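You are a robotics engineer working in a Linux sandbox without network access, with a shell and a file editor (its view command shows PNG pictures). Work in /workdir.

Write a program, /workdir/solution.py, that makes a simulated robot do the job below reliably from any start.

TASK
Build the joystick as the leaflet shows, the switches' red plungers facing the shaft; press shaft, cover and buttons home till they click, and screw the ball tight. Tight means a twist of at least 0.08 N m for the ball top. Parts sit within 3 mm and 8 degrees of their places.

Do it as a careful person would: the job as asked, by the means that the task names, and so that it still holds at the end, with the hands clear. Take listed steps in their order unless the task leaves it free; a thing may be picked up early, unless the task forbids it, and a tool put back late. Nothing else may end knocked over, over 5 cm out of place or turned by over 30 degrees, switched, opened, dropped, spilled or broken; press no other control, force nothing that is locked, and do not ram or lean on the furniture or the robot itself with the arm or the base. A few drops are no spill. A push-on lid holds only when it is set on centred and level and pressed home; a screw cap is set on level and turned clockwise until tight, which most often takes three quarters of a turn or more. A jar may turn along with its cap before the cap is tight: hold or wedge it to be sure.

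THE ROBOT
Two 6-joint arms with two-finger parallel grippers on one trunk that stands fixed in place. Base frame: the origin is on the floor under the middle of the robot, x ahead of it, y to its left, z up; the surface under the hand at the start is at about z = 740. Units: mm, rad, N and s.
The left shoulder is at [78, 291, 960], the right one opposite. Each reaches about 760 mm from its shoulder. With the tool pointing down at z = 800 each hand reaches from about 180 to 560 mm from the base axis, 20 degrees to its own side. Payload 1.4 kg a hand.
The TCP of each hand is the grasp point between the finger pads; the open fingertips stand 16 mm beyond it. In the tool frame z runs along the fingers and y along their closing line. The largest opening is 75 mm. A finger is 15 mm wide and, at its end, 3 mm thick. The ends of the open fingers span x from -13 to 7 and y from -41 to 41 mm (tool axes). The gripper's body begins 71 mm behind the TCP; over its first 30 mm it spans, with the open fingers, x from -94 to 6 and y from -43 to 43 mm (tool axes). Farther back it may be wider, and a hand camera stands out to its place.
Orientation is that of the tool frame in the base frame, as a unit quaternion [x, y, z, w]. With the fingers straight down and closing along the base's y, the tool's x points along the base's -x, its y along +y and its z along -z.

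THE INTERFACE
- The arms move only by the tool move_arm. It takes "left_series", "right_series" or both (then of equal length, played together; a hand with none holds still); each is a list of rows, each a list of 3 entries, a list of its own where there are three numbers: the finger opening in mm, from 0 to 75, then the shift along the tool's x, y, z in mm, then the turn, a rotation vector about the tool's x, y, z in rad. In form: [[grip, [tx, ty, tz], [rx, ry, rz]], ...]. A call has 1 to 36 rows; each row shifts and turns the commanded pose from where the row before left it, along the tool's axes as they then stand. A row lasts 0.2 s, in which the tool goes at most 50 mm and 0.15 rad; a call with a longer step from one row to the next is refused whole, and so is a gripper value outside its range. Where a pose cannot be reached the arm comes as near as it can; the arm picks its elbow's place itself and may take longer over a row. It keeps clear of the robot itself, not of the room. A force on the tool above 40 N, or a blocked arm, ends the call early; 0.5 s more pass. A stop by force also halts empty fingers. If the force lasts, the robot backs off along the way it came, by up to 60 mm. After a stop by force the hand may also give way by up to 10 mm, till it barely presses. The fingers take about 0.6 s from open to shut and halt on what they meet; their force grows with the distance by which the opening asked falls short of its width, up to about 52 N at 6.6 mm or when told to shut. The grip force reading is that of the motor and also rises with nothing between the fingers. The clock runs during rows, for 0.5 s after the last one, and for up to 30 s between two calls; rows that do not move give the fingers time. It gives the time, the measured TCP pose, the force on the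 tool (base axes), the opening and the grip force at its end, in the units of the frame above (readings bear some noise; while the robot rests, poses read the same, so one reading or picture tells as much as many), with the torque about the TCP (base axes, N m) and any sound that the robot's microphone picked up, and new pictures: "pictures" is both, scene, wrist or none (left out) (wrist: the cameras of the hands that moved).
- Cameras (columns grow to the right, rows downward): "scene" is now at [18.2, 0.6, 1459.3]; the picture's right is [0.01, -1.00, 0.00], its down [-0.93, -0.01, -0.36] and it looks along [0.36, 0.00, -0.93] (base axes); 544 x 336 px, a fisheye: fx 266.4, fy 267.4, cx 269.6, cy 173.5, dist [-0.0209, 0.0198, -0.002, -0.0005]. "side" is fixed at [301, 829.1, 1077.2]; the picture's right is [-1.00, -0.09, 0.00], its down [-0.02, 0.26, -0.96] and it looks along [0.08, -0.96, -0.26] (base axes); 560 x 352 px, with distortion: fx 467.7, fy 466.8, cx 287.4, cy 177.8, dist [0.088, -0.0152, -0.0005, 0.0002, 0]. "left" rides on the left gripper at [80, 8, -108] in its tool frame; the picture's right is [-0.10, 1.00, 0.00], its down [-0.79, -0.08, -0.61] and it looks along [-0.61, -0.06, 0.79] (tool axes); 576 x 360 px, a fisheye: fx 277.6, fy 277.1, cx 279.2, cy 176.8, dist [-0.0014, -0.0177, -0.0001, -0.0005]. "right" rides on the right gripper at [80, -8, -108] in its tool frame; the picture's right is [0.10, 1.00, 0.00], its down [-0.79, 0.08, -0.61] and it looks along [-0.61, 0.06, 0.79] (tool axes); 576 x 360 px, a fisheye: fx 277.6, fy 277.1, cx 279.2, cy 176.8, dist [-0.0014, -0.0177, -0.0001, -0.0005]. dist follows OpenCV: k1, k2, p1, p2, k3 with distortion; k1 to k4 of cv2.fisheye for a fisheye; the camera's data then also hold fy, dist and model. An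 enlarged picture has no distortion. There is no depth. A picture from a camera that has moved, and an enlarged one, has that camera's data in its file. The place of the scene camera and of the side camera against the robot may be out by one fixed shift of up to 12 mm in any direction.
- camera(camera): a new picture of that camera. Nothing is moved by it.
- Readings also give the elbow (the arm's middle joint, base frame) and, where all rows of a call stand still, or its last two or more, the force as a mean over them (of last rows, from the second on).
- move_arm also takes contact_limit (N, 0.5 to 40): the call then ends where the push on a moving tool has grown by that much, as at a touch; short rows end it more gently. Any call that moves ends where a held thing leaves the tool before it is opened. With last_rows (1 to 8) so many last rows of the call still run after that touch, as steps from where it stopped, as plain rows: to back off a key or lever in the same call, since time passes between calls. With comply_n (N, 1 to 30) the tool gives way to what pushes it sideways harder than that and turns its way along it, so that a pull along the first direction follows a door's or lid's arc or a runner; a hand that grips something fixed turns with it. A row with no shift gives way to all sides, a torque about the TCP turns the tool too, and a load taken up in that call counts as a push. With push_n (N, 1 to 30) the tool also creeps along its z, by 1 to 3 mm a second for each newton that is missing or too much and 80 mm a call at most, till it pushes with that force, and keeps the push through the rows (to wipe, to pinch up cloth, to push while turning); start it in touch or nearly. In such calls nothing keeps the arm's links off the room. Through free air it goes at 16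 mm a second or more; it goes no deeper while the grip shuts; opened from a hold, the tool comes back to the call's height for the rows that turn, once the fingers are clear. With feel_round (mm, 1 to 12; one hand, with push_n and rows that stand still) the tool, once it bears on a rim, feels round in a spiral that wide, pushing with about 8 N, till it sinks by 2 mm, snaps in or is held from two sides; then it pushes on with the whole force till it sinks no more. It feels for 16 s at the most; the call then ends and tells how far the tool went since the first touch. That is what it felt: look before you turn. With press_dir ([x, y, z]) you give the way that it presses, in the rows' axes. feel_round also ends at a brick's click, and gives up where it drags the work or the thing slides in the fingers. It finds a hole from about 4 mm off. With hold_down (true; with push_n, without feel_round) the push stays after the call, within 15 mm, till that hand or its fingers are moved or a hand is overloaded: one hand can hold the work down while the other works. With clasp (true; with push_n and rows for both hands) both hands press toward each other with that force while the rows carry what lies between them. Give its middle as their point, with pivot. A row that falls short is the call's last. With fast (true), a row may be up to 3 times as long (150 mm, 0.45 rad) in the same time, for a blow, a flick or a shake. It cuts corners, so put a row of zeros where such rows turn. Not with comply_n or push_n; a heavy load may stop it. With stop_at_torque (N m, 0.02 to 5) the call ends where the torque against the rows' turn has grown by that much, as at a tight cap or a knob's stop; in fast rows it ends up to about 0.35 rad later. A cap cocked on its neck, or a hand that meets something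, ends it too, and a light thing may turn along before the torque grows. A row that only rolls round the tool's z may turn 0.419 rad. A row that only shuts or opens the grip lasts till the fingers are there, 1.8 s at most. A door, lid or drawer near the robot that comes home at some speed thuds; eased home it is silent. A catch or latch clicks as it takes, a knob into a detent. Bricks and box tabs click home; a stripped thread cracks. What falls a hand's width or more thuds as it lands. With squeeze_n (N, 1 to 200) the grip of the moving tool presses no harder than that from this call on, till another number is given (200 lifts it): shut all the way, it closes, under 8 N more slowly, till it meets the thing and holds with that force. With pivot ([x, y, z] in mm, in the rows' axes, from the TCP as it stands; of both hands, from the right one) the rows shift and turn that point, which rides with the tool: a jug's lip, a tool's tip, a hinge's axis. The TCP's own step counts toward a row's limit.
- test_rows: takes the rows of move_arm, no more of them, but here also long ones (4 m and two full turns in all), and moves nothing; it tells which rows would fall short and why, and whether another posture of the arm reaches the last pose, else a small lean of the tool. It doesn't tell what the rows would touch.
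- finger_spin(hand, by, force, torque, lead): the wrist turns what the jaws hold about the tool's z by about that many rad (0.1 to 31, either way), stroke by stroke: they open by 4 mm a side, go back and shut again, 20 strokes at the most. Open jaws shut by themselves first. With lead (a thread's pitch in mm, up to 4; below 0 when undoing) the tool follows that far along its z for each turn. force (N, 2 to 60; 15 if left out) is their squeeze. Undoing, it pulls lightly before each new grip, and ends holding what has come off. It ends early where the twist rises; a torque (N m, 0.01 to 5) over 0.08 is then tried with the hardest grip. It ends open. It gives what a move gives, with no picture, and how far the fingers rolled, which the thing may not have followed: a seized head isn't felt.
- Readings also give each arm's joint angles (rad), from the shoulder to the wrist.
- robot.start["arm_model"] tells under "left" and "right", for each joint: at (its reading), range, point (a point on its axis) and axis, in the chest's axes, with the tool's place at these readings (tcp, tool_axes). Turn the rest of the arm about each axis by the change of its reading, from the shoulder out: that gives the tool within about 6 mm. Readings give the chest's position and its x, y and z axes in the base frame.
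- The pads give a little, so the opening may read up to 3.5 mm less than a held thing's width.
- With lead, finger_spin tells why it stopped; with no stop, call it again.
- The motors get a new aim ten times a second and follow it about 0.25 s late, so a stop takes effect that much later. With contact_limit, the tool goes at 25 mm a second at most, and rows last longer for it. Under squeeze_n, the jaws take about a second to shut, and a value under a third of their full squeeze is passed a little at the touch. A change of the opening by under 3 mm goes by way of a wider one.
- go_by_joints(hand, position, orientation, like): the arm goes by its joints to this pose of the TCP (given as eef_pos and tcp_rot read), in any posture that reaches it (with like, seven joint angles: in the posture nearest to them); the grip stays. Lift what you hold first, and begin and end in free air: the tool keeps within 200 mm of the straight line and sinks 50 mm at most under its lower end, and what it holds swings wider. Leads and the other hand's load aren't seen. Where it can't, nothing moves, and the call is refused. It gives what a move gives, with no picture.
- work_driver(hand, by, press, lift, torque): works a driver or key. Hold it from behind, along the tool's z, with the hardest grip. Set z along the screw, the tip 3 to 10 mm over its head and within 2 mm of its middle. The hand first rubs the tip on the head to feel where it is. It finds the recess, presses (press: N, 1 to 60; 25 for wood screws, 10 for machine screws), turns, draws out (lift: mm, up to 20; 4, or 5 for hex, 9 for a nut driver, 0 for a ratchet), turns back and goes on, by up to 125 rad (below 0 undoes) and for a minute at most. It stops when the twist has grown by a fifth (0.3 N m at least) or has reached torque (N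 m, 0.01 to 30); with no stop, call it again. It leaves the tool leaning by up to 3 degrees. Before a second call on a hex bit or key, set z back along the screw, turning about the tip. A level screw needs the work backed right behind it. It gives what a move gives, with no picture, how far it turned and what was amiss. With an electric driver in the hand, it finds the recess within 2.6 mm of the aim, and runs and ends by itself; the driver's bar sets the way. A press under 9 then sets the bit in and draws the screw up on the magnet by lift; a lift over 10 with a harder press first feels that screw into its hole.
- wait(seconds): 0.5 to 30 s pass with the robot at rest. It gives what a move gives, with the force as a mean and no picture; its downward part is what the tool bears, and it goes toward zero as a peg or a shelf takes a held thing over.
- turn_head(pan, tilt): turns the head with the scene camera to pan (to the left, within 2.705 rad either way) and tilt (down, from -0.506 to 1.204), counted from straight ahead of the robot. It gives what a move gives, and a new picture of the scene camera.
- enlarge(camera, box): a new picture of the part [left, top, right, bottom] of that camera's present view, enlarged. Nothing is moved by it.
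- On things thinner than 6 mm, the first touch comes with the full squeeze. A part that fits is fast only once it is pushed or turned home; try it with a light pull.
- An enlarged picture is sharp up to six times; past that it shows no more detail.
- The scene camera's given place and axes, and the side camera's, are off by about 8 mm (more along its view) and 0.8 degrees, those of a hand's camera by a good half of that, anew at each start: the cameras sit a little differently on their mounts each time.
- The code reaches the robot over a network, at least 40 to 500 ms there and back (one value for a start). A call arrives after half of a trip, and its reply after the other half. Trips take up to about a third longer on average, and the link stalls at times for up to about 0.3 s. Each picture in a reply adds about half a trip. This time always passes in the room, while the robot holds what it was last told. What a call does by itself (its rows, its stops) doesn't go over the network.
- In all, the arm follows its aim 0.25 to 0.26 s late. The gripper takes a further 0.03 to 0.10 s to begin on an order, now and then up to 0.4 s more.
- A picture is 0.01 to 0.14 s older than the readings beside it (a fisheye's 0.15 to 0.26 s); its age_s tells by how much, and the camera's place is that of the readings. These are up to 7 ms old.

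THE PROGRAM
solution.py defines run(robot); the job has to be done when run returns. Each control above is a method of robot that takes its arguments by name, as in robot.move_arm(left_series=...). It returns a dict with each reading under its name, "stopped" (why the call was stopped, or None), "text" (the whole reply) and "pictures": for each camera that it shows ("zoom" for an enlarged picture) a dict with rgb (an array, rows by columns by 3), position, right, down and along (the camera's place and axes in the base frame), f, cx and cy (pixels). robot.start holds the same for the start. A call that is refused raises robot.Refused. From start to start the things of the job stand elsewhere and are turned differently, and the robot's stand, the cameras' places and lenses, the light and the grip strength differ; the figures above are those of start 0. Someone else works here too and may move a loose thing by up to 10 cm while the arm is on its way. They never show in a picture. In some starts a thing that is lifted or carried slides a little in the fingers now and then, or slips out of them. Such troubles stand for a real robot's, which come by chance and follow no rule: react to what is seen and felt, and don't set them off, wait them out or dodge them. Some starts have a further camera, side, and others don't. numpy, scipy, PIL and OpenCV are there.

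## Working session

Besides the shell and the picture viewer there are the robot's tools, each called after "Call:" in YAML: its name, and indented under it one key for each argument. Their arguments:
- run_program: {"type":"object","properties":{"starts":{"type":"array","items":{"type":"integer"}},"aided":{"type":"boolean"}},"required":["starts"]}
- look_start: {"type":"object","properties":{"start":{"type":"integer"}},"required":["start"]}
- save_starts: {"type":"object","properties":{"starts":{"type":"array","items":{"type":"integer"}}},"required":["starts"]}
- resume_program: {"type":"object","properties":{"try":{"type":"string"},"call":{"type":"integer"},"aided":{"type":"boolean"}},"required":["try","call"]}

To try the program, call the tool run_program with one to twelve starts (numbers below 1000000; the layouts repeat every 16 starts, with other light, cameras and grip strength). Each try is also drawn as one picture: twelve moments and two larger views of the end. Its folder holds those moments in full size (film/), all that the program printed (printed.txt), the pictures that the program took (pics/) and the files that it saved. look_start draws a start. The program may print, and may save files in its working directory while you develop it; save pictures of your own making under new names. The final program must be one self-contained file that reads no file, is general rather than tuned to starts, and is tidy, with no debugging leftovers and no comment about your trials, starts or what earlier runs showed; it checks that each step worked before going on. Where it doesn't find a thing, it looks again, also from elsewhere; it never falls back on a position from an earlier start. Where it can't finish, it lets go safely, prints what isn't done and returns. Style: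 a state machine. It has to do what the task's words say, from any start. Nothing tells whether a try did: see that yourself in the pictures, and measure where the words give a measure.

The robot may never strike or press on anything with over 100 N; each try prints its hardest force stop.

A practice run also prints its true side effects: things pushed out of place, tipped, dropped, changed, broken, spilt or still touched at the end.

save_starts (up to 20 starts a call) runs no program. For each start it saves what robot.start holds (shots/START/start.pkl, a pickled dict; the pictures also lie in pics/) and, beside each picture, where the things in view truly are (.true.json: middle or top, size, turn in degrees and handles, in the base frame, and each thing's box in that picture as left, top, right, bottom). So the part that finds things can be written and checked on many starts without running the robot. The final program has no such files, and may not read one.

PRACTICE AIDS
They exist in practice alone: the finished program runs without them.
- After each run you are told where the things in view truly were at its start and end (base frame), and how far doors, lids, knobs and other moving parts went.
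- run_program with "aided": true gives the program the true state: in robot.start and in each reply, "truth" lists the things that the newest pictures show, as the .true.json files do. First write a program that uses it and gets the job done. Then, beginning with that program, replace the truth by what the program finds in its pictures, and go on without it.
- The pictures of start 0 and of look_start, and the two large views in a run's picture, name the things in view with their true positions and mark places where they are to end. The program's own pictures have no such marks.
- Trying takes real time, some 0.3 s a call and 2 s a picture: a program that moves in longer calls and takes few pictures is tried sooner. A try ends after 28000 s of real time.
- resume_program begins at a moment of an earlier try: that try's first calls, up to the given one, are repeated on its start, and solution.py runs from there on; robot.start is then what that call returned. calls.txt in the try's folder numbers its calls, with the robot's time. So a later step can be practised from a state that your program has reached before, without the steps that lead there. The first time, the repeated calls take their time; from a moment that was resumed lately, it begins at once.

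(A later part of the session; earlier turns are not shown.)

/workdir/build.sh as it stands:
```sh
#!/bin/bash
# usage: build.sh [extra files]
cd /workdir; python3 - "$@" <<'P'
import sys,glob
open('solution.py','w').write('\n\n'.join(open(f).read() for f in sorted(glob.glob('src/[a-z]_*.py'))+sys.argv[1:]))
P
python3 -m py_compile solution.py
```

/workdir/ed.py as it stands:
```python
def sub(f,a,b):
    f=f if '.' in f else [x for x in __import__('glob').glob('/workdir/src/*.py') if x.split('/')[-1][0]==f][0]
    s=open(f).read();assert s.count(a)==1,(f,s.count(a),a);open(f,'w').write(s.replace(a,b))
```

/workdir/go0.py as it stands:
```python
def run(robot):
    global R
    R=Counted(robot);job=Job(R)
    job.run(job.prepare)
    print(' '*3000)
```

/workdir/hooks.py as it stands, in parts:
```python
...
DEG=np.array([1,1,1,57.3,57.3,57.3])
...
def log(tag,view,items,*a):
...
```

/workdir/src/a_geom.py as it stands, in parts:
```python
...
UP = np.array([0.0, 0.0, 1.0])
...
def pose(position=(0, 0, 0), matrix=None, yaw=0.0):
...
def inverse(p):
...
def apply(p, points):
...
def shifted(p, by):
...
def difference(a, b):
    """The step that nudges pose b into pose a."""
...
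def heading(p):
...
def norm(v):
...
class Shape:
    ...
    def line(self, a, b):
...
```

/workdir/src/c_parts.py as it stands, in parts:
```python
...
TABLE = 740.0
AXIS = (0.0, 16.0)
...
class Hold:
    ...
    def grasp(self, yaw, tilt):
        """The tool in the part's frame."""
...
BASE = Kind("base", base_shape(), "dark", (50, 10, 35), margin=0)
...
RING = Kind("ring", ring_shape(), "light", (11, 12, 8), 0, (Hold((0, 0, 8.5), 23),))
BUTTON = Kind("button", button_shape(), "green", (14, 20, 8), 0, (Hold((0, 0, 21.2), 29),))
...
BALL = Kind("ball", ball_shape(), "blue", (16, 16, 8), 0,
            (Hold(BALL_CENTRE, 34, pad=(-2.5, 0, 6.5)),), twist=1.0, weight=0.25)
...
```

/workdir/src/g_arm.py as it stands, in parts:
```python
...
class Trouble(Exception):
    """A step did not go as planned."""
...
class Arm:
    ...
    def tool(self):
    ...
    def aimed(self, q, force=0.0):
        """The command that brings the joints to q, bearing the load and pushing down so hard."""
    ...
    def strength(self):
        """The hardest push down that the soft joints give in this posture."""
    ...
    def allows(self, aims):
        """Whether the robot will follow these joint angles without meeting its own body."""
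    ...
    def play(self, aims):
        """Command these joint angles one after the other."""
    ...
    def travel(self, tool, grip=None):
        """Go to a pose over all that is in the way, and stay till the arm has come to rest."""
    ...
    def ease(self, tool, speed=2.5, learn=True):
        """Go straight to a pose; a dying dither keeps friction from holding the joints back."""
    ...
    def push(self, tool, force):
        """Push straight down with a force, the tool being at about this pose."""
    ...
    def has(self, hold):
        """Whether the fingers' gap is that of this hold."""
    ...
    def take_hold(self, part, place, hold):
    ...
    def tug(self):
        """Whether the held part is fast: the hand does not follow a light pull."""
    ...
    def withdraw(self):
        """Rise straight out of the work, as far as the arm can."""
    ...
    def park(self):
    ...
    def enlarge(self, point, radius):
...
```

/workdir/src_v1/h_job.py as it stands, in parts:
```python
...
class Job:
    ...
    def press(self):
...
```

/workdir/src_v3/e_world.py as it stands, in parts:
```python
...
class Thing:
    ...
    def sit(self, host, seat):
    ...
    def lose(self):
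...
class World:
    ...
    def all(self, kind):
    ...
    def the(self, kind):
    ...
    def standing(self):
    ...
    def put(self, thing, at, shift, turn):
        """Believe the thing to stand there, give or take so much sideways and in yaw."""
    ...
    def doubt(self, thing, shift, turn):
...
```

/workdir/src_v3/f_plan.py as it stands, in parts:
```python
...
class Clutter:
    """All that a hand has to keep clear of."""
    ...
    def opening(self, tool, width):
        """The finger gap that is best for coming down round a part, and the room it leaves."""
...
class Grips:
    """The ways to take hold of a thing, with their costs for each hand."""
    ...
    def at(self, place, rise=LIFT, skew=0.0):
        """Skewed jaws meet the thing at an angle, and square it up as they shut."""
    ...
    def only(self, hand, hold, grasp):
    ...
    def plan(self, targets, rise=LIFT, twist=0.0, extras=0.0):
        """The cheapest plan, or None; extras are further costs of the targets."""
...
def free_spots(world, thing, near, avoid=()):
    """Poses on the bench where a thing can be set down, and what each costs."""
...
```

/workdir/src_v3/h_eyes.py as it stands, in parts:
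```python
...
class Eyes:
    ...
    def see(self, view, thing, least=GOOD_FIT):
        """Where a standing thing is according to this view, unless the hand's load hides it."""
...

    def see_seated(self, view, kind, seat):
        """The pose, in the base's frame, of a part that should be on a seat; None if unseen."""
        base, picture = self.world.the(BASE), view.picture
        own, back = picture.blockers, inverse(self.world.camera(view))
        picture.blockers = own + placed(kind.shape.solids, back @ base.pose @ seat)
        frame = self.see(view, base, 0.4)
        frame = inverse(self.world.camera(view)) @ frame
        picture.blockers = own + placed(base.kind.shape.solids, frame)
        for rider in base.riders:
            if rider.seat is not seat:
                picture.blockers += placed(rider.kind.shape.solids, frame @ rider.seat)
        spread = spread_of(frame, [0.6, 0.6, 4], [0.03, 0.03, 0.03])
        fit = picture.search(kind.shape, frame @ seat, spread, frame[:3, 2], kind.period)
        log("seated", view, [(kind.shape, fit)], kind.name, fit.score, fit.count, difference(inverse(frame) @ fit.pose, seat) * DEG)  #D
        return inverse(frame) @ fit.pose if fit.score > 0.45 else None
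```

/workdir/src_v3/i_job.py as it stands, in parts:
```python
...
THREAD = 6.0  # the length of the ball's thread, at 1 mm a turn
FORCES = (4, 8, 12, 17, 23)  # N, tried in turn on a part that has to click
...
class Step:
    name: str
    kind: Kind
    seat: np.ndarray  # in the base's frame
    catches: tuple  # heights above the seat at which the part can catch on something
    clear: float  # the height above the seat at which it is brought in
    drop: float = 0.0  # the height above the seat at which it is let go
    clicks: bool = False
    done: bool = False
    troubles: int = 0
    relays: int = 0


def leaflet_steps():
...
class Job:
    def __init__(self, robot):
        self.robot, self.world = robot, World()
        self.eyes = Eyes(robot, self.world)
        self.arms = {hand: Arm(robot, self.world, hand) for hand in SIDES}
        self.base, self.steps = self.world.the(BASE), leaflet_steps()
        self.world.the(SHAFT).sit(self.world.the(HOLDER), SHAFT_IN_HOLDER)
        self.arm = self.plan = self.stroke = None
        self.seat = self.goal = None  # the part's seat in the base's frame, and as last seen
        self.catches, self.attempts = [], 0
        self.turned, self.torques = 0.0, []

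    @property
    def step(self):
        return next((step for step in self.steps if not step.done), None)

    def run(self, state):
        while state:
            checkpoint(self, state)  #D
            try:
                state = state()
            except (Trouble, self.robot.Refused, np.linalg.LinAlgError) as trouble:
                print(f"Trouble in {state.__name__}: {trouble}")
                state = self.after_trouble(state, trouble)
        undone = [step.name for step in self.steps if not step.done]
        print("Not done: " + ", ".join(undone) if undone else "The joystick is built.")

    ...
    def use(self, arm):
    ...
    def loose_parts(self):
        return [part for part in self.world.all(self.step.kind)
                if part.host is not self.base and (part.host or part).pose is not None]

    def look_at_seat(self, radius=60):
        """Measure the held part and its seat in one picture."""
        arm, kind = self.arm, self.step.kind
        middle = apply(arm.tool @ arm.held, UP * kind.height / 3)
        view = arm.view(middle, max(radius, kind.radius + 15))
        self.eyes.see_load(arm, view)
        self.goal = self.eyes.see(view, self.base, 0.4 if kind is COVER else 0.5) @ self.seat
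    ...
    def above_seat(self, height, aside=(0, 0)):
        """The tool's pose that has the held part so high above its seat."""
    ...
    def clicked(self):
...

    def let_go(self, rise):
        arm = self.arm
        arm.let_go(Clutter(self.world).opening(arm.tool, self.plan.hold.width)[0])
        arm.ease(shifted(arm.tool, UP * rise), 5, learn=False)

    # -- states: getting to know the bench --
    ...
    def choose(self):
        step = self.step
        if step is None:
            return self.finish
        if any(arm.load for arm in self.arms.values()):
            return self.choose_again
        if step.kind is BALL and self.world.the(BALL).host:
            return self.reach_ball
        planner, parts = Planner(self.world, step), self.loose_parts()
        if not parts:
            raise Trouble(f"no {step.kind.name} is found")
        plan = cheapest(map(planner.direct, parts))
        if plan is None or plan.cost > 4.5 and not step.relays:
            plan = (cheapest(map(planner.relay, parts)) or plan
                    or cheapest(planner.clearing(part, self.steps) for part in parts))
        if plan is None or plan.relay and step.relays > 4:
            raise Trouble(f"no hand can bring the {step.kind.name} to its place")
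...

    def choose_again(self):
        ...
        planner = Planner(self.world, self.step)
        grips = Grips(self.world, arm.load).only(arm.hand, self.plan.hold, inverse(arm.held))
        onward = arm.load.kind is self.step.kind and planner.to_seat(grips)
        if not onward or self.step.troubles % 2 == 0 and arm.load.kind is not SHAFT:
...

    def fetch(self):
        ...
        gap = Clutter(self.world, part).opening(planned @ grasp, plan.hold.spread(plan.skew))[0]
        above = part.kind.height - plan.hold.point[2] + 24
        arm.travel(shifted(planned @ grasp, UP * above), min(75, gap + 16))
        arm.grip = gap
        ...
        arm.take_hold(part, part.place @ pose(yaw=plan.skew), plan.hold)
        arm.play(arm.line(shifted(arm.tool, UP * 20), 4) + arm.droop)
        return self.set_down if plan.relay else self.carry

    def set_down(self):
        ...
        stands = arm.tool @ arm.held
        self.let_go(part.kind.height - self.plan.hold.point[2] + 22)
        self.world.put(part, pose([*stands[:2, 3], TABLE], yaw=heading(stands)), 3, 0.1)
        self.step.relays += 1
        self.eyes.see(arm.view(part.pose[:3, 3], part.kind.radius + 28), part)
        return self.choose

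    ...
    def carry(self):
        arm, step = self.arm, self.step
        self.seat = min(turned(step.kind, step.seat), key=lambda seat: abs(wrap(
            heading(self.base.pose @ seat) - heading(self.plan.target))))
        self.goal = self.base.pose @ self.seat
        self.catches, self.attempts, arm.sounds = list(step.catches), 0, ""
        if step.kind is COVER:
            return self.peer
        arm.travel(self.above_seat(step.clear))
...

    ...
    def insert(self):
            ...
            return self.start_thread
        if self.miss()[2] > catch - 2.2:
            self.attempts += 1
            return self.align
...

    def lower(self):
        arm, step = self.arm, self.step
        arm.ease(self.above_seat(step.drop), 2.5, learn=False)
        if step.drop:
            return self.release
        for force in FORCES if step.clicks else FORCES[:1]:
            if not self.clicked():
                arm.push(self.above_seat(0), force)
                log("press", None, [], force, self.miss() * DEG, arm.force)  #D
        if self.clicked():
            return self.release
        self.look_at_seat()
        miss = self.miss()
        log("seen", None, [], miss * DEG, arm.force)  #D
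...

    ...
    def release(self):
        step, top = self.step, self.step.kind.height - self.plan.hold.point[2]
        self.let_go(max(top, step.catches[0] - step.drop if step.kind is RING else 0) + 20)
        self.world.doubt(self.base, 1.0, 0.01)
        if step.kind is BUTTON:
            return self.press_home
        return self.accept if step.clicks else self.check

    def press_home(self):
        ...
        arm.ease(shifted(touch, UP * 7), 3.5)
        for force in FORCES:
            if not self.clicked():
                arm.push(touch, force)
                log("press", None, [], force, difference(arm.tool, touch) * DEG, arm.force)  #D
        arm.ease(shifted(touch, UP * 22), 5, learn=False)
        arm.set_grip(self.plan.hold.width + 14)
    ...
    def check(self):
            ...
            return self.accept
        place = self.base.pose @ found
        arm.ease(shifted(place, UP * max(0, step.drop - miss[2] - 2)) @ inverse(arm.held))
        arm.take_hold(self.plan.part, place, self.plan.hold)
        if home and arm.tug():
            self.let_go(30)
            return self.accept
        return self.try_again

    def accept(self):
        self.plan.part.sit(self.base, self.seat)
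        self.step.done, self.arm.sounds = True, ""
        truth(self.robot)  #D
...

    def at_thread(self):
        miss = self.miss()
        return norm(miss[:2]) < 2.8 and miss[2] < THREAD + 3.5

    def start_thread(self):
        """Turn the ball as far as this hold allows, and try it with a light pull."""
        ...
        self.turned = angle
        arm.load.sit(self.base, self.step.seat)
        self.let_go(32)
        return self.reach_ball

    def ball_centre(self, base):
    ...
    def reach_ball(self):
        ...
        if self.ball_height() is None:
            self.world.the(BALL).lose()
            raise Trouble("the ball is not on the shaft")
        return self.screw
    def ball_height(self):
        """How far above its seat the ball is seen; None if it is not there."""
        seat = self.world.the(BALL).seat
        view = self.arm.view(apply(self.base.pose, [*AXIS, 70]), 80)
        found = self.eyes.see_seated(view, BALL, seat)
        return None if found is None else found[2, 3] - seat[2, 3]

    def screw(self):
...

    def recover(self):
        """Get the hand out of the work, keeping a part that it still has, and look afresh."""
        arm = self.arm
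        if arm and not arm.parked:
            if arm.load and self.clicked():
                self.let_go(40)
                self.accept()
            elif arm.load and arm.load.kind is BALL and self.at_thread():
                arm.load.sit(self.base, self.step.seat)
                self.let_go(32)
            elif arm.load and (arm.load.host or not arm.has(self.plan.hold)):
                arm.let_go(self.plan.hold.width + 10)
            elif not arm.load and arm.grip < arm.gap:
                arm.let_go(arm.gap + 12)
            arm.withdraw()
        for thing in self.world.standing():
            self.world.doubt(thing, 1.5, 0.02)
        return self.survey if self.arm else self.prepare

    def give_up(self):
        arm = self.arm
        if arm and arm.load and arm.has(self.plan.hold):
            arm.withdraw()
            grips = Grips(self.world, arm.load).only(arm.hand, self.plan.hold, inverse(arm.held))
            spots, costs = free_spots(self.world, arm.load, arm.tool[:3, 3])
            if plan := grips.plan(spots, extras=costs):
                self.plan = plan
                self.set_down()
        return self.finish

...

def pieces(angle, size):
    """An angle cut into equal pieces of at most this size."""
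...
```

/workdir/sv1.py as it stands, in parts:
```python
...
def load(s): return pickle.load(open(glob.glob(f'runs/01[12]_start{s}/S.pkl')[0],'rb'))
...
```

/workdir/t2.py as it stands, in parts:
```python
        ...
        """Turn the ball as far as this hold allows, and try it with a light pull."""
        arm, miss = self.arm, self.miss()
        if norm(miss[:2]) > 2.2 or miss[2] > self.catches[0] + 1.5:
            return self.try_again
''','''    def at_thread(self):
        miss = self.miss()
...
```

```bash
cd /workdir && cat > /tmp/e2.py <<'E'
from ed import sub
sub('i','''        self.seat = self.goal = None  # the part's seat in the base's frame, and as last seen
''','''        self.seat = self.goal = pose()  # the part's seat in the base's frame, and as last seen
''')
sub('i','''    def run(self, state):''','''    @property
    def resting(self):
        """The part that was left in its seat and is not yet known to be home."""
        return next(iter(self.base.riders[sum(step.done for step in self.steps):]), None)

    def run(self, state):''')
sub('i','''        return [part for part in self.world.all(self.step.kind)
                if part.host is not self.base and (part.host or part).pose is not None]
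''','''        return [part for part in self.world.all(self.step.kind)
                if part.host is not self.base and (part.host or part).pose is not None]

    def headroom(self):
        """How far the open hand has to rise to be clear of the part and of its seat."""
        step, part = self.step, self.plan.part
        shaft = step.catches[0] - step.drop if part.kind is RING and part.host else 0
        return max(part.kind.height - self.plan.hold.point[2], shaft) + 21
''')
sub('i','''    def let_go(self, rise):
        arm = self.arm
        arm.let_go(Clutter(self.world).opening(arm.tool, self.plan.hold.width)[0])
        arm.ease(shifted(arm.tool, UP * rise), 5, learn=False)
''','''    def press(self, tool):
        """Push harder and harder till the part clicks, as far as the arm's posture allows."""
        for force in FORCES:
            if self.clicked() or force > max(FORCES[0], self.arm.strength()):
                break
            self.arm.push(tool, force)
            log("press", None, [], force, difference(self.arm.tool, tool) * DEG, self.arm.force)  #D

    def let_go(self):
        arm = self.arm
        arm.let_go(Clutter(self.world, arm.load).opening(arm.tool, self.plan.hold.width)[0])
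        arm.ease(shifted(arm.tool, UP * self.headroom()), 5, learn=False)

    def leave(self):
        """Let go of the part in its seat."""
        short = max(0, self.miss()[2] - self.step.drop)
        self.arm.load.sit(self.base, shifted(self.seat, UP * short))
        self.world.doubt(self.base, 1.0, 0.01)
        self.let_go()

    def get_clear(self):
        """Rise out of the work; the hand keeps its part unless that is gone or fast in the base."""
        arm = self.arm
        if arm is None or arm.parked:
            return
        if arm.load and arm.has(self.plan.hold):
            miss = self.miss()
            if norm(miss[:2]) < 20 and miss[2] < self.step.catches[0] + 3 and arm.tug():
                self.leave()
        elif arm.load or arm.grip < arm.gap:
            arm.let_go(max(arm.gap, self.plan.hold.width) + 10)
        arm.withdraw()
''')
sub('i','''        if step.kind is BALL and self.world.the(BALL).host:
            return self.reach_ball
''','''        if self.resting:
            return self.reach_ball if step.kind is BALL else self.revisit
''')
sub('i','''        above = part.kind.height - plan.hold.point[2] + 24
''','''        above = self.headroom() + 3
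''')
sub('i','''        arm.play(arm.line(shifted(arm.tool, UP * 20), 4) + arm.droop)
''','''        arm.play([arm.aimed(q) for q in arm.line(shifted(arm.tool, UP * 20), 4)])
''')
sub('i','''        self.let_go(part.kind.height - self.plan.hold.point[2] + 22)
        self.world.put(part, pose([*stands[:2, 3], TABLE], yaw=heading(stands)), 3, 0.1)
''','''        self.world.put(part, pose([*stands[:2, 3], TABLE], yaw=heading(stands)), 3, 0.1)
        self.let_go()
''')
sub('i','''        if self.miss()[2] > catch - 2.2:
''','''        if self.miss()[2] > catch - 2.2 or norm(self.miss()[:2]) > 10:
''')
sub('i','''        arm.ease(self.above_seat(step.drop), 2.5, learn=False)
        if step.drop:
            return self.release
        for force in FORCES if step.clicks else FORCES[:1]:
            if not self.clicked():
                arm.push(self.above_seat(0), force)
                log("press", None, [], force, self.miss() * DEG, arm.force)  #D
        if self.clicked():
            return self.release
        self.look_at_seat()
''','''        tool = self.above_seat(step.drop)
        arm.ease(tool, 2.5, learn=False)
        if step.drop:
            if self.miss()[2] > step.drop + 5:
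                arm.push(tool, 2.5)
            log("low", None, [], self.miss() * DEG, arm.force)  #D
            return self.try_again if self.miss()[2] > step.drop + 5 else self.release
        if step.clicks:
            self.press(tool)
        else:
            arm.push(tool, FORCES[0])
        if self.clicked():
            return self.release
        if step.clicks and arm.strength() < FORCES[2] and not step.regripped:
            step.regripped = True
            self.leave()
            return self.revisit
        self.look_at_seat()
''')
sub('i','''    relays: int = 0
''','''    relays: int = 0
    regripped: bool = False
''')
sub('i','''        step, top = self.step, self.step.kind.height - self.plan.hold.point[2]
        self.let_go(max(top, step.catches[0] - step.drop if step.kind is RING else 0) + 20)
        self.world.doubt(self.base, 1.0, 0.01)
        if step.kind is BUTTON:
            return self.press_home
        return self.accept if step.clicks else self.check
''','''        self.leave()
        if self.step.kind is BUTTON:
            return self.press_home
        return self.accept if self.step.clicks else self.check

    def revisit(self):
        """Come back to a part that rests in its seat, with the hold that suits the seat best."""
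        part, step = self.resting, self.step
        place = shifted(part.place, UP * step.drop)
        if not (plan := Grips(self.world, part).at(place).plan([place])):
            raise Trouble(f"no hand reaches the {step.name}")
        self.plan, arm = plan, self.use(self.arms[plan.hand])
        arm.held = inverse(plan.grasp)
        gap = Clutter(self.world, part).opening(place @ plan.grasp, plan.hold.width)[0]
        arm.travel(shifted(place @ plan.grasp, UP * self.headroom()), gap)
        log("revisit", None, [], plan.hand, round(math.asin(-plan.grasp[2, 0]), 2), plan.cost)  #D
        return self.take_again if step.clicks and not step.drop else self.check

    def take_again(self):
        arm, part = self.arm, self.resting
        self.eyes.see(arm.view(part.place[:3, 3], BASE.radius + 15), self.base, 0.4)
        arm.ease(part.place @ self.plan.grasp)
        arm.take_hold(part, part.place, self.plan.hold)
        self.catches = []
        self.look_at_seat()
        return self.lower
''')
sub('i','''        for force in FORCES:
            if not self.clicked():
                arm.push(touch, force)
                log("press", None, [], force, difference(arm.tool, touch) * DEG, arm.force)  #D
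''','''        self.press(touch)
''')
sub('i','''        arm, step = self.arm, self.step
        view = arm.view(apply(self.base.pose, self.seat[:3, 3]), 50)
        found = self.eyes.see_seated(view, step.kind, self.seat)
        miss = None if found is None else difference(found, self.seat)
        if found is None or miss[2] < -4.5:
            raise Trouble(f"the {step.name} is not in its place")
''','''        arm, step, part = self.arm, self.step, self.resting
        found = self.eyes.see_seated(arm.view(part.place[:3, 3], 50), part, self.seat)
        if found is None or found[2, 3] < self.seat[2, 3] - 4.5:
            if step.doubted:
                part.lose()
            step.doubted = not step.doubted
            raise Trouble(f"the {step.name} is not seen in its place")
        miss = difference(found, self.seat)
''')
sub('i','''    regripped: bool = False
''','''    regripped: bool = False
    doubted: bool = False  # one look has missed the part in its seat
''')
sub('i','''        place = self.base.pose @ found
        arm.ease(shifted(place, UP * max(0, step.drop - miss[2] - 2)) @ inverse(arm.held))
        arm.take_hold(self.plan.part, place, self.plan.hold)
        if home and arm.tug():
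            self.let_go(30)
            return self.accept
''','''        place, self.goal = self.base.pose @ found, self.base.pose @ self.seat
        arm.ease(shifted(place, UP * max(0, step.drop - miss[2] - 2)) @ inverse(arm.held))
        arm.take_hold(part, place, self.plan.hold)
        if home and arm.tug():
            self.leave()
            return self.accept
''')
sub('i','''        self.plan.part.sit(self.base, self.seat)
        self.step.done''','''        self.resting.sit(self.base, self.seat)
        self.step.done''')
sub('i','''    def at_thread(self):
        miss = self.miss()
        return norm(miss[:2]) < 2.8 and miss[2] < THREAD + 3.5

''','')
sub('i','''        arm = self.arm
        if not self.at_thread():
            return self.try_again
''','''        arm, miss = self.arm, self.miss()
        if norm(miss[:2]) > 2.8 or miss[2] > THREAD + 3.5:
            return self.try_again
''')
sub('i','''        arm.load.sit(self.base, self.step.seat)
        self.let_go(32)
        return self.reach_ball
''','''        self.leave()
        return self.reach_ball
''')
sub('i','''        seat = self.world.the(BALL).seat
        view = self.arm.view(apply(self.base.pose, [*AXIS, 70]), 80)
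        found = self.eyes.see_seated(view, BALL, seat)
        return None if found is None else found[2, 3] - seat[2, 3]
''','''        view = self.arm.view(apply(self.base.pose, [*AXIS, 70]), 80)
        found = self.eyes.see_seated(view, self.resting, self.step.seat)
        return None if found is None else found[2, 3] - self.step.seat[2, 3]
''')
sub('i','''            self.world.the(BALL).lose()
''','''            self.resting.lose()
''')
s=open('src/i_job.py').read()
a=s.index('    def recover(self):');b=s.index('def pieces(')
s=s[:a]+'''    def recover(self):
        """Get the hand out of the work and look afresh."""
        self.get_clear()
        if self.resting and self.clicked():
            self.accept()
        for thing in self.world.standing():
            self.world.doubt(thing, 1.5, 0.02)
        return self.survey if self.arm else self.prepare

    def give_up(self):
        """Set down what a hand still holds."""
        self.get_clear()
        for arm in self.arms.values():
            if arm.load:
                grips = self.present_grip(self.use(arm))
                spots, costs = free_spots(self.world, arm.load, arm.tool[:3, 3])
                if plan := grips.plan(spots, extras=costs):
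                    self.plan = plan
                    self.set_down()
        return self.finish

    def finish(self):
        self.get_clear()
        for arm in self.arms.values():
            arm.park()
        return None


'''+s[b:]
open('src/i_job.py','w').write(s)
sub('i','''        grips = Grips(self.world, arm.load).only(arm.hand, self.plan.hold, inverse(arm.held))
        onward''','''        grips = self.present_grip(arm)
        onward''')
sub('i','''    def headroom(self):''','''    def present_grip(self, arm):
        return Grips(self.world, arm.load).only(arm.hand, self.plan.hold, inverse(arm.held))

    def headroom(self):''')
sub('h','''    def see_seated(self, view, kind, seat):
        """The pose, in the base's frame, of a part that should be on a seat; None if unseen."""
        base, picture = self.world.the(BASE), view.picture
''','''    def see_seated(self, view, part, seat):
        """The pose, in the base's frame, of a part that should be on a seat; None if unseen."""
        base, kind, picture = part.host, part.kind, view.picture
''')
sub('h','if rider.seat is not seat:','if rider is not part:')
E
python3 /tmp/e2.py && ./build.sh hooks.py go0.py && grep -n "self.plan.hold\|self.plan.part" src/i_job.py | wc -l
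```

```text
10
```

```bash
cd /workdir && cat > /tmp/e3.py <<'E'
from ed import sub
sub('i','''        if arm.load and arm.has(self.plan.hold):
            miss''','''        if arm.load and not arm.load.host and arm.has(self.plan.hold):
            miss''')
sub('i','''        elif arm.load or arm.grip < arm.gap:
            arm.let_go(max(arm.gap, self.plan.hold.width) + 10)
''','''        elif arm.load or arm.grip < arm.gap - 2:
            arm.let_go(arm.gap + 12)
''')
sub('g','''        world.arms[hand], self.sounds = self, ""
''','''        world.arms[hand] = self
''')
sub('g','''        self.listen(reply)

    def listen(self, reply):
        self.sounds += " ".join(line for line in reply["text"].splitlines() if "heard" in line)
''','''        self.world.listen(reply)
''')
sub('g','''        return "fall short" not in self.robot.test_rows(**series)["text"]
''','''        return "fall short" not in self.world.listen(self.robot.test_rows(**series))["text"]
''')
sub('g','''        reply = self.robot.enlarge(camera=self.hand, box=box)
        self.listen(reply)
        return reply["pictures"]["zoom"]
''','''        return self.world.listen(self.robot.enlarge(camera=self.hand, box=box))["pictures"]["zoom"]
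''')
sub('e','''        self.arms, self.bench = {}, None
''','''        self.arms, self.bench, self.click = {}, None, False

    def listen(self, reply):
        heard = " ".join(line for line in reply["text"].splitlines() if "heard" in line)
        self.click |= "snap" in heard or "click" in heard
        return reply
''')
sub('i','''        return self.step.clicks and any(word in self.arm.sounds for word in ("snap", "click"))
''','''        return self.step.clicks and self.world.click
''')
sub('i','self.catches, self.attempts, arm.sounds = list(step.catches), 0, ""','self.catches, self.attempts, self.world.click = list(step.catches), 0, False')
sub('i','self.step.done, self.arm.sounds = True, ""','self.step.done, self.world.click = True, False')
E
python3 /tmp/e3.py && ./build.sh hooks.py go0.py && grep -n "sounds" src/*.py; grep -l -i "left the\|leaves\|no longer\|slip" runs/*/printed.txt; grep -h -i "left the\|leaves\|no longer\|slip\|thud" runs/*/printed.txt | cut -c1-220 | head
```

```text
runs/027_start37/printed.txt
   ! 248 move_arm stopped in row 1 (left hand): the held thing left the tool; the commanded pose is now the measured one
Trouble in carry: stopped in row 1 (left hand): the held thing left the tool; the commanded pose is now the measured one
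```

Call:
run_program:
  starts: [108,124,97,98,99,100,101,112]
  aided: true

```text
start 108: the program ran to its end; ended at 1774 s after 780 calls; force stops 0; side effects: none; picture: runs/037_start108/film.png
truly, at the start (base frame, mm): joystick base middle [587.0, 123.0, 756.0], turned 83.0 degrees; micro switch middle [427.0, 67.0, 745.0], turned 79.0 degrees; micro switch middle [471.0, 194.0, 745.0], turned -52.0 degrees; micro switch middle [380.0, 125.0, 745.0], turned -3.0 degrees; micro switch middle [511.0, -21.0, 745.0], turned -136.0 degrees; actuator ring middle [468.0, 135.0, 746.0], turned -129.0 degrees; dust sleeve middle [443.0, -127.0, 756.0], turned -105.0 degrees; steel shaft middle [670.0, 2.0, 791.0], turned -98.0 degrees; joystick cover middle [483.0, 340.0, 764.0], turned -64.0 degrees; fire button middle [373.0, 9.0, 754.0], turned 142.0 degrees; fire button middle [479.0, 38.0, 754.0], turned -73.0 degrees; ball top middle [606.0, 257.0, 757.0], turned 141.0 degrees; parts holder middle [666.0, -25.0, 748.0], turned -98.0 degrees; address label middle [613.0, 485.0, 815.0], turned -90.0 degrees
truly, at the end (base frame, mm): joystick base middle [583.0, 127.0, 756.0], turned 74.0 degrees; micro switch middle [547.0, 140.0, 769.0], turned 74.0 degrees; micro switch middle [589.0, 122.0, 769.0], turned -106.0 degrees; micro switch middle [577.0, 152.0, 769.0], turned -17.0 degrees; micro switch middle [559.0, 110.0, 769.0], turned 164.0 degrees; actuator ring middle [568.0, 131.0, 770.0], turned -131.0 degrees; dust sleeve middle [568.0, 131.0, 817.0], turned -101.0 degrees; steel shaft middle [568.0, 131.0, 797.0], turned -107.0 degrees; joystick cover middle [583.0, 127.0, 777.0], turned 74.0 degrees; fire button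 middle [632.0, 136.0, 783.0], turned -54.0 degrees; fire button middle [620.0, 93.0, 783.0], turned 85.0 degrees; ball top middle [568.0, 131.0, 851.0], turned 139.0 degrees; brown mailer right front ear middle [397.0, 673.0, 741.0], turned to -0.0 degrees (shut 90.0, open 0.0); brown mailer right inner wall middle [474.0, 606.0, 741.0], turned to 0.0 degrees (shut 90.0, open 0.0); brown mailer right wall top middle [474.0, 635.0, 741.0], turned to 0.0 degrees (shut 90.0, open 0.0); brown mailer right outer wall middle [474.0, 665.0, 741.0], turned to -0.0 degrees (shut 90.0, open 0.0)
truly, parts that move: brown mailer right front ear turns from 90 (shut) to 0 (open) degrees: -0 at the start, -0 to -0 on the way, -0 at the end; brown mailer right inner wall turns from 90 (shut) to 0 (open) degrees: 0 at the start, 0 to 0 on the way, 0 at the end; brown mailer right wall top turns from 90 (shut) to 0 (open) degrees: 0 at the start, 0 to 0 on the way, 0 at the end; brown mailer right outer wall turns from 90 (shut) to 0 (open) degrees: -0 at the start, -0 to -0 on the way, -0 at the end

start 124: the program ran to its end; ended at 1013 s after 350 calls; force stops 1, the hardest at 40 N; side effects: none; picture: runs/037_start124/film.png
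truly, at the start (base frame, mm): joystick base middle [587.0, 123.0, 756.0], turned 83.0 degrees; micro switch middle [427.0, 67.0, 745.0], turned 79.0 degrees; micro switch middle [471.0, 194.0, 745.0], turned -52.0 degrees; micro switch middle [380.0, 126.0, 745.0], turned -3.0 degrees; micro switch middle [511.0, -20.0, 745.0], turned -136.0 degrees; actuator ring middle [468.0, 135.0, 746.0], turned -129.0 degrees; dust sleeve middle [443.0, -127.0, 756.0], turned -105.0 degrees; steel shaft middle [670.0, 2.0, 791.0], turned -98.0 degrees; joystick cover middle [483.0, 341.0, 764.0], turned -64.0 degrees; fire button middle [373.0, 9.0, 754.0], turned 142.0 degrees; fire button middle [479.0, 39.0, 754.0], turned -73.0 degrees; ball top middle [606.0, 257.0, 757.0], turned 141.0 degrees; address label middle [613.0, 485.0, 815.0], turned -90.0 degrees
truly, at the end (base frame, mm): joystick base middle [591.0, 124.0, 756.0], turned 84.0 degrees; micro switch middle [553.0, 131.0, 769.0], turned 83.0 degrees; micro switch middle [597.0, 120.0, 769.0], turned -96.0 degrees; micro switch middle [580.0, 147.0, 769.0], turned -7.0 degrees; micro switch middle [569.0, 103.0, 769.0], turned 174.0 degrees; actuator ring middle [468.0, 135.0, 746.0], turned -129.0 degrees; dust sleeve middle [443.0, -127.0, 756.0], turned -105.0 degrees; steel shaft middle [540.0, 13.0, 745.0], turned 147.0 degrees; joystick cover middle [483.0, 341.0, 764.0], turned -64.0 degrees; fire button middle [373.0, 9.0, 754.0], turned 142.0 degrees; fire button middle [479.0, 39.0, 754.0], turned -73.0 degrees; ball top middle [606.0, 257.0, 757.0], turned 141.0 degrees; brown mailer right front ear middle [397.0, 673.0, 741.0], turned to -0.0 degrees (shut 90.0, open 0.0); brown mailer right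 inner wall middle [474.0, 606.0, 741.0], turned to 0.0 degrees (shut 90.0, open 0.0); brown mailer right wall top middle [474.0, 635.0, 741.0], turned to 0.0 degrees (shut 90.0, open 0.0); brown mailer right outer wall middle [474.0, 665.0, 741.0], turned to -0.0 degrees (shut 90.0, open 0.0)
truly, parts that move: brown mailer right front ear turns from 90 (shut) to 0 (open) degrees: -0 at the start, -0 to -0 on the way, -0 at the end; brown mailer right inner wall turns from 90 (shut) to 0 (open) degrees: 0 at the start, 0 to 0 on the way, 0 at the end; brown mailer right wall top turns from 90 (shut) to 0 (open) degrees: 0 at the start, 0 to 0 on the way, 0 at the end; brown mailer right outer wall turns from 90 (shut) to 0 (open) degrees: -0 at the start, -0 to -0 on the way, -0 at the end

start 97: the program ran to its end; ended at 1283 s after 759 calls; force stops 0; side effects: none; picture: runs/037_start97/film.png
truly, at the start (base frame, mm): joystick base middle [365.0, 106.0, 756.0], turned 95.0 degrees; micro switch middle [481.0, 120.0, 745.0], turned -99.0 degrees; micro switch middle [277.0, -183.0, 745.0], turned 161.0 degrees; micro switch middle [224.0, 42.0, 745.0], turned 11.0 degrees; micro switch middle [421.0, -18.0, 745.0], turned -95.0 degrees; actuator ring middle [358.0, -162.0, 746.0], turned -29.0 degrees; dust sleeve middle [475.0, -62.0, 756.0], turned -105.0 degrees; steel shaft middle [367.0, -1.0, 791.0], turned -94.0 degrees; joystick cover middle [499.0, 247.0, 764.0], turned -6.0 degrees; fire button middle [234.0, 172.0, 754.0], turned 147.0 degrees; fire button middle [247.0, 238.0, 754.0], turned -52.0 degrees; ball top middle [292.0, 5.0, 757.0], turned 34.0 degrees; parts holder middle [365.0, -28.0, 748.0],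 turned -94.0 degrees; address label middle [463.0, 435.0, 815.0], turned -90.0 degrees; label feeder middle [507.0, 435.0, 777.0], turned -90.0 degrees
truly, at the end (base frame, mm): joystick base middle [362.0, 113.0, 756.0], turned 89.0 degrees; micro switch middle [369.0, 110.0, 769.0], turned -90.0 degrees; micro switch middle [323.0, 117.0, 769.0], turned 89.0 degrees; micro switch middle [342.0, 91.0, 769.0], turned 179.0 degrees; micro switch middle [350.0, 136.0, 769.0], turned -1.0 degrees; actuator ring middle [346.0, 113.0, 770.0], turned 90.0 degrees; dust sleeve middle [346.0, 114.0, 817.0], turned -91.0 degrees; steel shaft middle [346.0, 114.0, 797.0], turned 178.0 degrees; joystick cover middle [362.0, 113.0, 777.0], turned 89.0 degrees; fire button middle [406.0, 91.0, 783.0], turned 56.0 degrees; fire button middle [406.0, 135.0, 783.0], turned -38.0 degrees; ball top middle [346.0, 114.0, 851.0], turned 55.0 degrees; brown mailer right inner wall middle [324.0, 556.0, 741.0], turned to 0.0 degrees (shut 90.0, open 0.0); address label middle [463.0, 435.0, 815.0], turned -90.0 degrees; brown mailer right wall top middle [324.0, 585.0, 741.0], turned to 0.0 degrees (shut 90.0, open 0.0); brown mailer right front ear middle [247.0, 623.0, 741.0], turned to -0.0 degrees (shut 90.0, open 0.0)
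truly, parts that move: brown mailer right inner wall turns from 90 (shut) to 0 (open) degrees: 0 at the start, 0 to 0 on the way, 0 at the end; brown mailer right wall top turns from 90 (shut) to 0 (open) degrees: 0 at the start, 0 to 0 on the way, 0 at the end; brown mailer right front ear turns from 90 (shut) to 0 (open) degrees: -0 at the start, -0 to -0 on the way, -0 at the end

start 98: the program ran to its end; ended at 1379 s after 614 calls; force stops 0; side effects: none; picture: runs/037_start98/film.png
truly, at the start (base frame, mm): joystick base middle [479.0, -220.0, 756.0], turned 90.0 degrees; micro switch middle [362.0, -40.0, 745.0], turned -104.0 degrees; micro switch middle [223.0, -58.0, 745.0], turned -155.0 degrees; micro switch middle [351.0, 86.0, 745.0], turned 84.0 degrees; micro switch middle [330.0, 202.0, 745.0], turned 92.0 degrees; actuator ring middle [310.0, -114.0, 746.0], turned 132.0 degrees; dust sleeve middle [290.0, -39.0, 756.0], turned 152.0 degrees; steel shaft middle [436.0, -68.0, 791.0], turned -104.0 degrees; joystick cover middle [461.0, 220.0, 764.0], turned -107.0 degrees; fire button middle [547.0, 27.0, 754.0], turned 169.0 degrees; fire button middle [397.0, 69.0, 754.0], turned -102.0 degrees; ball top middle [459.0, 95.0, 757.0], turned -162.0 degrees; address label middle [463.0, 435.0, 815.0], turned -90.0 degrees; brown mailer right inner wall middle [324.0, 556.0, 741.0], turned to 0.0 degrees (shut 90.0, open 0.0); parts holder middle [430.0, -94.0, 748.0], turned -104.0 degrees; brown mailer right wall top middle [324.0, 585.0, 741.0], turned to 0.0 degrees (shut 90.0, open 0.0)
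truly, at the end (base frame, mm): joystick base middle [472.0, -223.0, 756.0], turned 75.0 degrees; micro switch middle [477.0, -228.0, 769.0], turned -105.0 degrees; micro switch middle [448.0, -241.0, 769.0], turned 165.0 degrees; micro switch middle [465.0, -198.0, 769.0], turned -15.0 degrees; micro switch middle [435.0, -211.0, 769.0], turned 75.0 degrees; actuator ring middle [456.0, -219.0, 770.0], turned 88.0 degrees; dust sleeve middle [456.0, -219.0, 817.0], turned 106.0 degrees; steel shaft middle [456.0, -219.0, 797.0], turned -105.0 degrees; joystick cover middle [472.0, -223.0, 777.0], turned 75.0 degrees; fire button middle [509.0, -256.0, 783.0], turned 140.0 degrees; fire button middle [520.0, -213.0, 783.0], turned -162.0 degrees; ball top middle [456.0, -219.0, 851.0], turned -177.0 degrees; brown mailer right inner wall middle [324.0, 556.0, 741.0], turned to 0.0 degrees (shut 90.0, open 0.0); address label middle [463.0, 435.0, 815.0], turned -90.0 degrees; brown mailer right wall top middle [324.0, 585.0, 741.0], turned to 0.0 degrees (shut 90.0, open 0.0); brown mailer right front ear middle [247.0, 623.0, 741.0], turned to -0.0 degrees (shut 90.0, open 0.0)
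truly, parts that move: brown mailer right inner wall turns from 90 (shut) to 0 (open) degrees: 0 at the start, 0 to 0 on the way, 0 at the end; brown mailer right wall top turns from 90 (shut) to 0 (open) degrees: 0 at the start, 0 to 0 on the way, 0 at the end; brown mailer right front ear turns from 90 (shut) to 0 (open) degrees: -0 at the start, -0 to -0 on the way, -0 at the end

start 99: the program ran to its end; ended at 1247 s after 678 calls; force stops 0; side effects: none; picture: runs/037_start99/film.png
truly, at the start (base frame, mm): joystick base middle [459.0, 32.0, 756.0], turned -81.0 degrees; micro switch middle [375.0, -60.0, 745.0], turned 85.0 degrees; micro switch middle [618.0, -111.0, 745.0], turned -78.0 degrees; micro switch middle [454.0, -98.0, 745.0], turned -8.0 degrees; micro switch middle [650.0, 65.0, 745.0], turned 89.0 degrees; actuator ring middle [341.0, 228.0, 746.0], turned 111.0 degrees; dust sleeve middle [357.0, -165.0, 756.0], turned -116.0 degrees; steel shaft middle [524.0, -140.0, 791.0], turned -57.0 degrees; joystick cover middle [454.0, 223.0, 764.0], turned 12.0 degrees; fire button middle [311.0, -103.0, 754.0], turned 35.0 degrees; fire button middle [306.0, 86.0, 754.0], turned 74.0 degrees; ball top middle [601.0, -3.0, 757.0], turned -149.0 degrees; parts holder middle [539.0, -162.0, 748.0], turned -57.0 degrees
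truly, at the end (base frame, mm): joystick base middle [462.0, 43.0, 756.0], turned -94.0 degrees; micro switch middle [456.0, 46.0, 769.0], turned 85.0 degrees; micro switch middle [501.0, 37.0, 769.0], turned -95.0 degrees; micro switch middle [473.0, 19.0, 769.0], turned 178.0 degrees; micro switch middle [483.0, 64.0, 769.0], turned -4.0 degrees; actuator ring middle [479.0, 42.0, 770.0], turned -179.0 degrees; dust sleeve middle [478.0, 41.0, 817.0], turned -120.0 degrees; steel shaft middle [478.0, 42.0, 797.0], turned -94.0 degrees; joystick cover middle [462.0, 43.0, 777.0], turned -94.0 degrees; fire button middle [420.0, 68.0, 783.0], turned -90.0 degrees; fire button middle [417.0, 24.0, 783.0], turned -35.0 degrees; ball top middle [478.0, 42.0, 851.0], turned 139.0 degrees; brown mailer right front ear middle [347.0, 573.0, 741.0], turned to -0.0 degrees (shut 90.0, open 0.0); brown mailer right inner wall middle [424.0, 506.0, 741.0], turned to 0.0 degrees (shut 90.0, open 0.0); brown mailer right wall top middle [424.0, 535.0, 741.0], turned to 0.0 degrees (shut 90.0, open 0.0); brown mailer right outer wall middle [424.0, 565.0, 741.0], turned to -0.0 degrees (shut 90.0, open 0.0)
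truly, parts that move: brown mailer right front ear turns from 90 (shut) to 0 (open) degrees: -0 at the start, -0 to -0 on the way, -0 at the end; brown mailer right inner wall turns from 90 (shut) to 0 (open) degrees: 0 at the start, 0 to 0 on the way, 0 at the end; brown mailer right wall top turns from 90 (shut) to 0 (open) degrees: 0 at the start, 0 to 0 on the way, 0 at the end; brown mailer right outer wall turns from 90 (shut) to 0 (open) degrees: -0 at the start, -0 to -0 on the way, -0 at the end

start 100: the program ran to its end; ended at 1334 s after 682 calls; force stops 0; side effects: none; picture: runs/037_start100/film.png
truly, at the start (base frame, mm): joystick base middle [486.0, -50.0, 756.0], turned 88.0 degrees; micro switch middle [383.0, -155.0, 745.0], turned 88.0 degrees; micro switch middle [283.0, -279.0, 745.0], turned 158.0 degrees; micro switch middle [546.0, 59.0, 745.0], turned 8.0 degrees; micro switch middle [301.0, -136.0, 745.0], turned 167.0 degrees; actuator ring middle [348.0, 2.0, 746.0], turned -52.0 degrees; dust sleeve middle [428.0, -226.0, 756.0], turned 88.0 degrees; steel shaft middle [505.0, -171.0, 791.0], turned -102.0 degrees; joystick cover middle [452.0, 144.0, 764.0], turned -87.0 degrees; fire button middle [367.0, -60.0, 754.0], turned -123.0 degrees; fire button middle [353.0, 191.0, 754.0], turned -94.0 degrees; ball top middle [291.0, 90.0, 757.0], turned 48.0 degrees; parts holder middle [499.0, -198.0, 748.0], turned -102.0 degrees; address label middle [513.0, 335.0, 815.0], turned -90.0 degrees; label feeder middle [557.0, 335.0, 777.0], turned -90.0 degrees; brown mailer right inner wall middle [374.0, 456.0, 741.0], turned to 0.0 degrees (shut 90.0, open 0.0)
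truly, at the end (base frame, mm): joystick base middle [478.0, -50.0, 756.0], turned 76.0 degrees; micro switch middle [471.0, -25.0, 769.0], turned -14.0 degrees; micro switch middle [441.0, -38.0, 769.0], turned 76.0 degrees; micro switch middle [454.0, -68.0, 769.0], turned 166.0 degrees; micro switch middle [484.0, -55.0, 769.0], turned -104.0 degrees; actuator ring middle [463.0, -46.0, 770.0], turned 25.0 degrees; dust sleeve middle [462.0, -46.0, 817.0], turned -164.0 degrees; steel shaft middle [462.0, -46.0, 797.0], turned -104.0 degrees; joystick cover middle [478.0, -50.0, 777.0], turned 76.0 degrees; fire button middle [526.0, -39.0, 783.0], turned -151.0 degrees; fire button middle [515.0, -82.0, 783.0], turned -153.0 degrees; ball top middle [462.0, -46.0, 851.0], turned -13.0 degrees; brown mailer right front ear middle [297.0, 523.0, 741.0], turned to -0.0 degrees (shut 90.0, open 0.0); brown mailer right inner wall middle [374.0, 456.0, 741.0], turned to 0.0 degrees (shut 90.0, open 0.0); brown mailer right wall top middle [374.0, 485.0, 741.0], turned to 0.0 degrees (shut 90.0, open 0.0); brown mailer right outer wall middle [374.0, 515.0, 741.0], turned to -0.0 degrees (shut 90.0, open 0.0)
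truly, parts that move: brown mailer right inner wall turns from 90 (shut) to 0 (open) degrees: 0 at the start, 0 to 0 on the way, 0 at the end; brown mailer right front ear turns from 90 (shut) to 0 (open) degrees: -0 at the start, -0 to -0 on the way, -0 at the end; brown mailer right wall top turns from 90 (shut) to 0 (open) degrees: 0 at the start, 0 to 0 on the way, 0 at the end; brown mailer right outer wall turns from 90 (shut) to 0 (open) degrees: -0 at the start, -0 to -0 on the way, -0 at the end

start 101: the program ran to its end; ended at 1192 s after 625 calls; force stops 0; side effects: none; picture: runs/037_start101/film.png
truly, at the start (base frame, mm): joystick base middle [354.0, -82.0, 756.0], turned -90.0 degrees; micro switch middle [242.0, -109.0, 745.0], turned -54.0 degrees; micro switch middle [488.0, -127.0, 745.0], turned -92.0 degrees; micro switch middle [479.0, -50.0, 745.0], turned 124.0 degrees; micro switch middle [245.0, -307.0, 745.0], turned -126.0 degrees; actuator ring middle [238.0, -224.0, 746.0], turned 55.0 degrees; dust sleeve middle [321.0, -314.0, 756.0], turned 18.0 degrees; steel shaft middle [432.0, -186.0, 791.0], turned -87.0 degrees; joystick cover middle [434.0, 70.0, 764.0], turned -123.0 degrees; fire button middle [301.0, 63.0, 754.0], turned -62.0 degrees; fire button middle [245.0, 46.0, 754.0], turned -40.0 degrees; ball top middle [366.0, -212.0, 757.0], turned -29.0 degrees; parts holder middle [434.0, -213.0, 748.0], turned -87.0 degrees; address label middle [463.0, 285.0, 815.0], turned -90.0 degrees; label feeder middle [507.0, 285.0, 777.0], turned -90.0 degrees; brown mailer right inner wall middle [324.0, 406.0, 741.0], turned to 0.0 degrees (shut 90.0, open 0.0)
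truly, at the end (base frame, mm): joystick base middle [353.0, -79.0, 756.0], turned -97.0 degrees; micro switch middle [347.0, -76.0, 769.0], turned 84.0 degrees; micro switch middle [391.0, -86.0, 769.0], turned -97.0 degrees; micro switch middle [374.0, -59.0, 769.0], turned -7.0 degrees; micro switch middle [363.0, -103.0, 769.0], turned 173.0 degrees; actuator ring middle [369.0, -81.0, 770.0], turned 33.0 degrees; dust sleeve middle [369.0, -81.0, 817.0], turned 42.0 degrees; steel shaft middle [369.0, -81.0, 797.0], turned -97.0 degrees; joystick cover middle [353.0, -79.0, 777.0], turned -97.0 degrees; fire button middle [312.0, -52.0, 783.0], turned -143.0 degrees; fire button middle [307.0, -96.0, 783.0], turned -76.0 degrees; ball top middle [369.0, -81.0, 851.0], turned 10.0 degrees; brown mailer right front ear middle [247.0, 473.0, 741.0], turned to -0.0 degrees (shut 90.0, open 0.0); brown mailer right wall top middle [324.0, 435.0, 741.0], turned to 0.0 degrees (shut 90.0, open 0.0); brown mailer right inner wall middle [324.0, 406.0, 741.0], turned to 0.0 degrees (shut 90.0, open 0.0); brown mailer right outer wall middle [324.0, 465.0, 741.0], turned to -0.0 degrees (shut 90.0, open 0.0)
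truly, parts that move: brown mailer right inner wall turns from 90 (shut) to 0 (open) degrees: 0 at the start, 0 to 0 on the way, 0 at the end; brown mailer right front ear turns from 90 (shut) to 0 (open) degrees: -0 at the start, -0 to -0 on the way, -0 at the end; brown mailer right wall top turns from 90 (shut) to 0 (open) degrees: 0 at the start, 0 to 0 on the way, 0 at the end; brown mailer right outer wall turns from 90 (shut) to 0 (open) degrees: -0 at the start, -0 to -0 on the way, -0 at the end

start 112: the program ran to its end; ended at 1252 s after 652 calls; force stops 0; side effects: none; picture: runs/037_start112/film.png
truly, at the start (base frame, mm): joystick base middle [356.0, 22.0, 756.0], turned -113.0 degrees; micro switch middle [246.0, -57.0, 745.0], turned 68.0 degrees; micro switch middle [225.0, -131.0, 745.0], turned 61.0 degrees; micro switch middle [498.0, 88.0, 745.0], turned 84.0 degrees; micro switch middle [212.0, 12.0, 745.0], turned -93.0 degrees; actuator ring middle [476.0, -25.0, 746.0], turned -29.0 degrees; dust sleeve middle [334.0, -97.0, 756.0], turned -6.0 degrees; steel shaft middle [411.0, -91.0, 791.0], turned -89.0 degrees; joystick cover middle [430.0, 205.0, 764.0], turned 142.0 degrees; fire button middle [231.0, 74.0, 754.0], turned -118.0 degrees; fire button middle [248.0, 221.0, 754.0], turned -172.0 degrees; ball top middle [296.0, -184.0, 757.0], turned 57.0 degrees; parts holder middle [412.0, -118.0, 748.0], turned -89.0 degrees; address label middle [463.0, 385.0, 815.0], turned -90.0 degrees; label feeder middle [507.0, 385.0, 777.0], turned -90.0 degrees; leaflet middle [657.0, 70.0, 873.0], turned -96.0 degrees
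truly, at the end (base frame, mm): joystick base middle [354.0, 27.0, 756.0], turned -124.0 degrees; micro switch middle [350.0, 33.0, 769.0], turned 56.0 degrees; micro switch middle [352.0, 1.0, 769.0], turned 146.0 degrees; micro switch middle [384.0, 3.0, 769.0], turned -125.0 degrees; micro switch middle [382.0, 36.0, 769.0], turned -34.0 degrees; actuator ring middle [367.0, 19.0, 770.0], turned 147.0 degrees; dust sleeve middle [367.0, 18.0, 817.0], turned 80.0 degrees; steel shaft middle [367.0, 18.0, 797.0], turned -33.0 degrees; joystick cover middle [354.0, 27.0, 777.0], turned -124.0 degrees; fire button middle [330.0, 70.0, 783.0], turned -107.0 degrees; fire button middle [305.0, 34.0, 783.0], turned 169.0 degrees; ball top middle [367.0, 18.0, 851.0], turned 8.0 degrees; brown mailer right inner wall middle [324.0, 506.0, 741.0], turned to 0.0 degrees (shut 90.0, open 0.0); brown mailer right wall top middle [324.0, 535.0, 741.0], turned to 0.0 degrees (shut 90.0, open 0.0); brown mailer right front ear middle [247.0, 573.0, 741.0], turned to -0.0 degrees (shut 90.0, open 0.0); brown mailer right outer wall middle [324.0, 565.0, 741.0], turned to -0.0 degrees (shut 90.0, open 0.0)
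truly, parts that move: brown mailer right inner wall turns from 90 (shut) to 0 (open) degrees: 0 at the start, 0 to 0 on the way, 0 at the end; brown mailer right wall top turns from 90 (shut) to 0 (open) degrees: 0 at the start, 0 to 0 on the way, 0 at the end; brown mailer right front ear turns from 90 (shut) to 0 (open) degrees: -0 at the start, -0 to -0 on the way, -0 at the end; brown mailer right outer wall turns from 90 (shut) to 0 (open) degrees: -0 at the start, -0 to -0 on the way, -0 at the end
```

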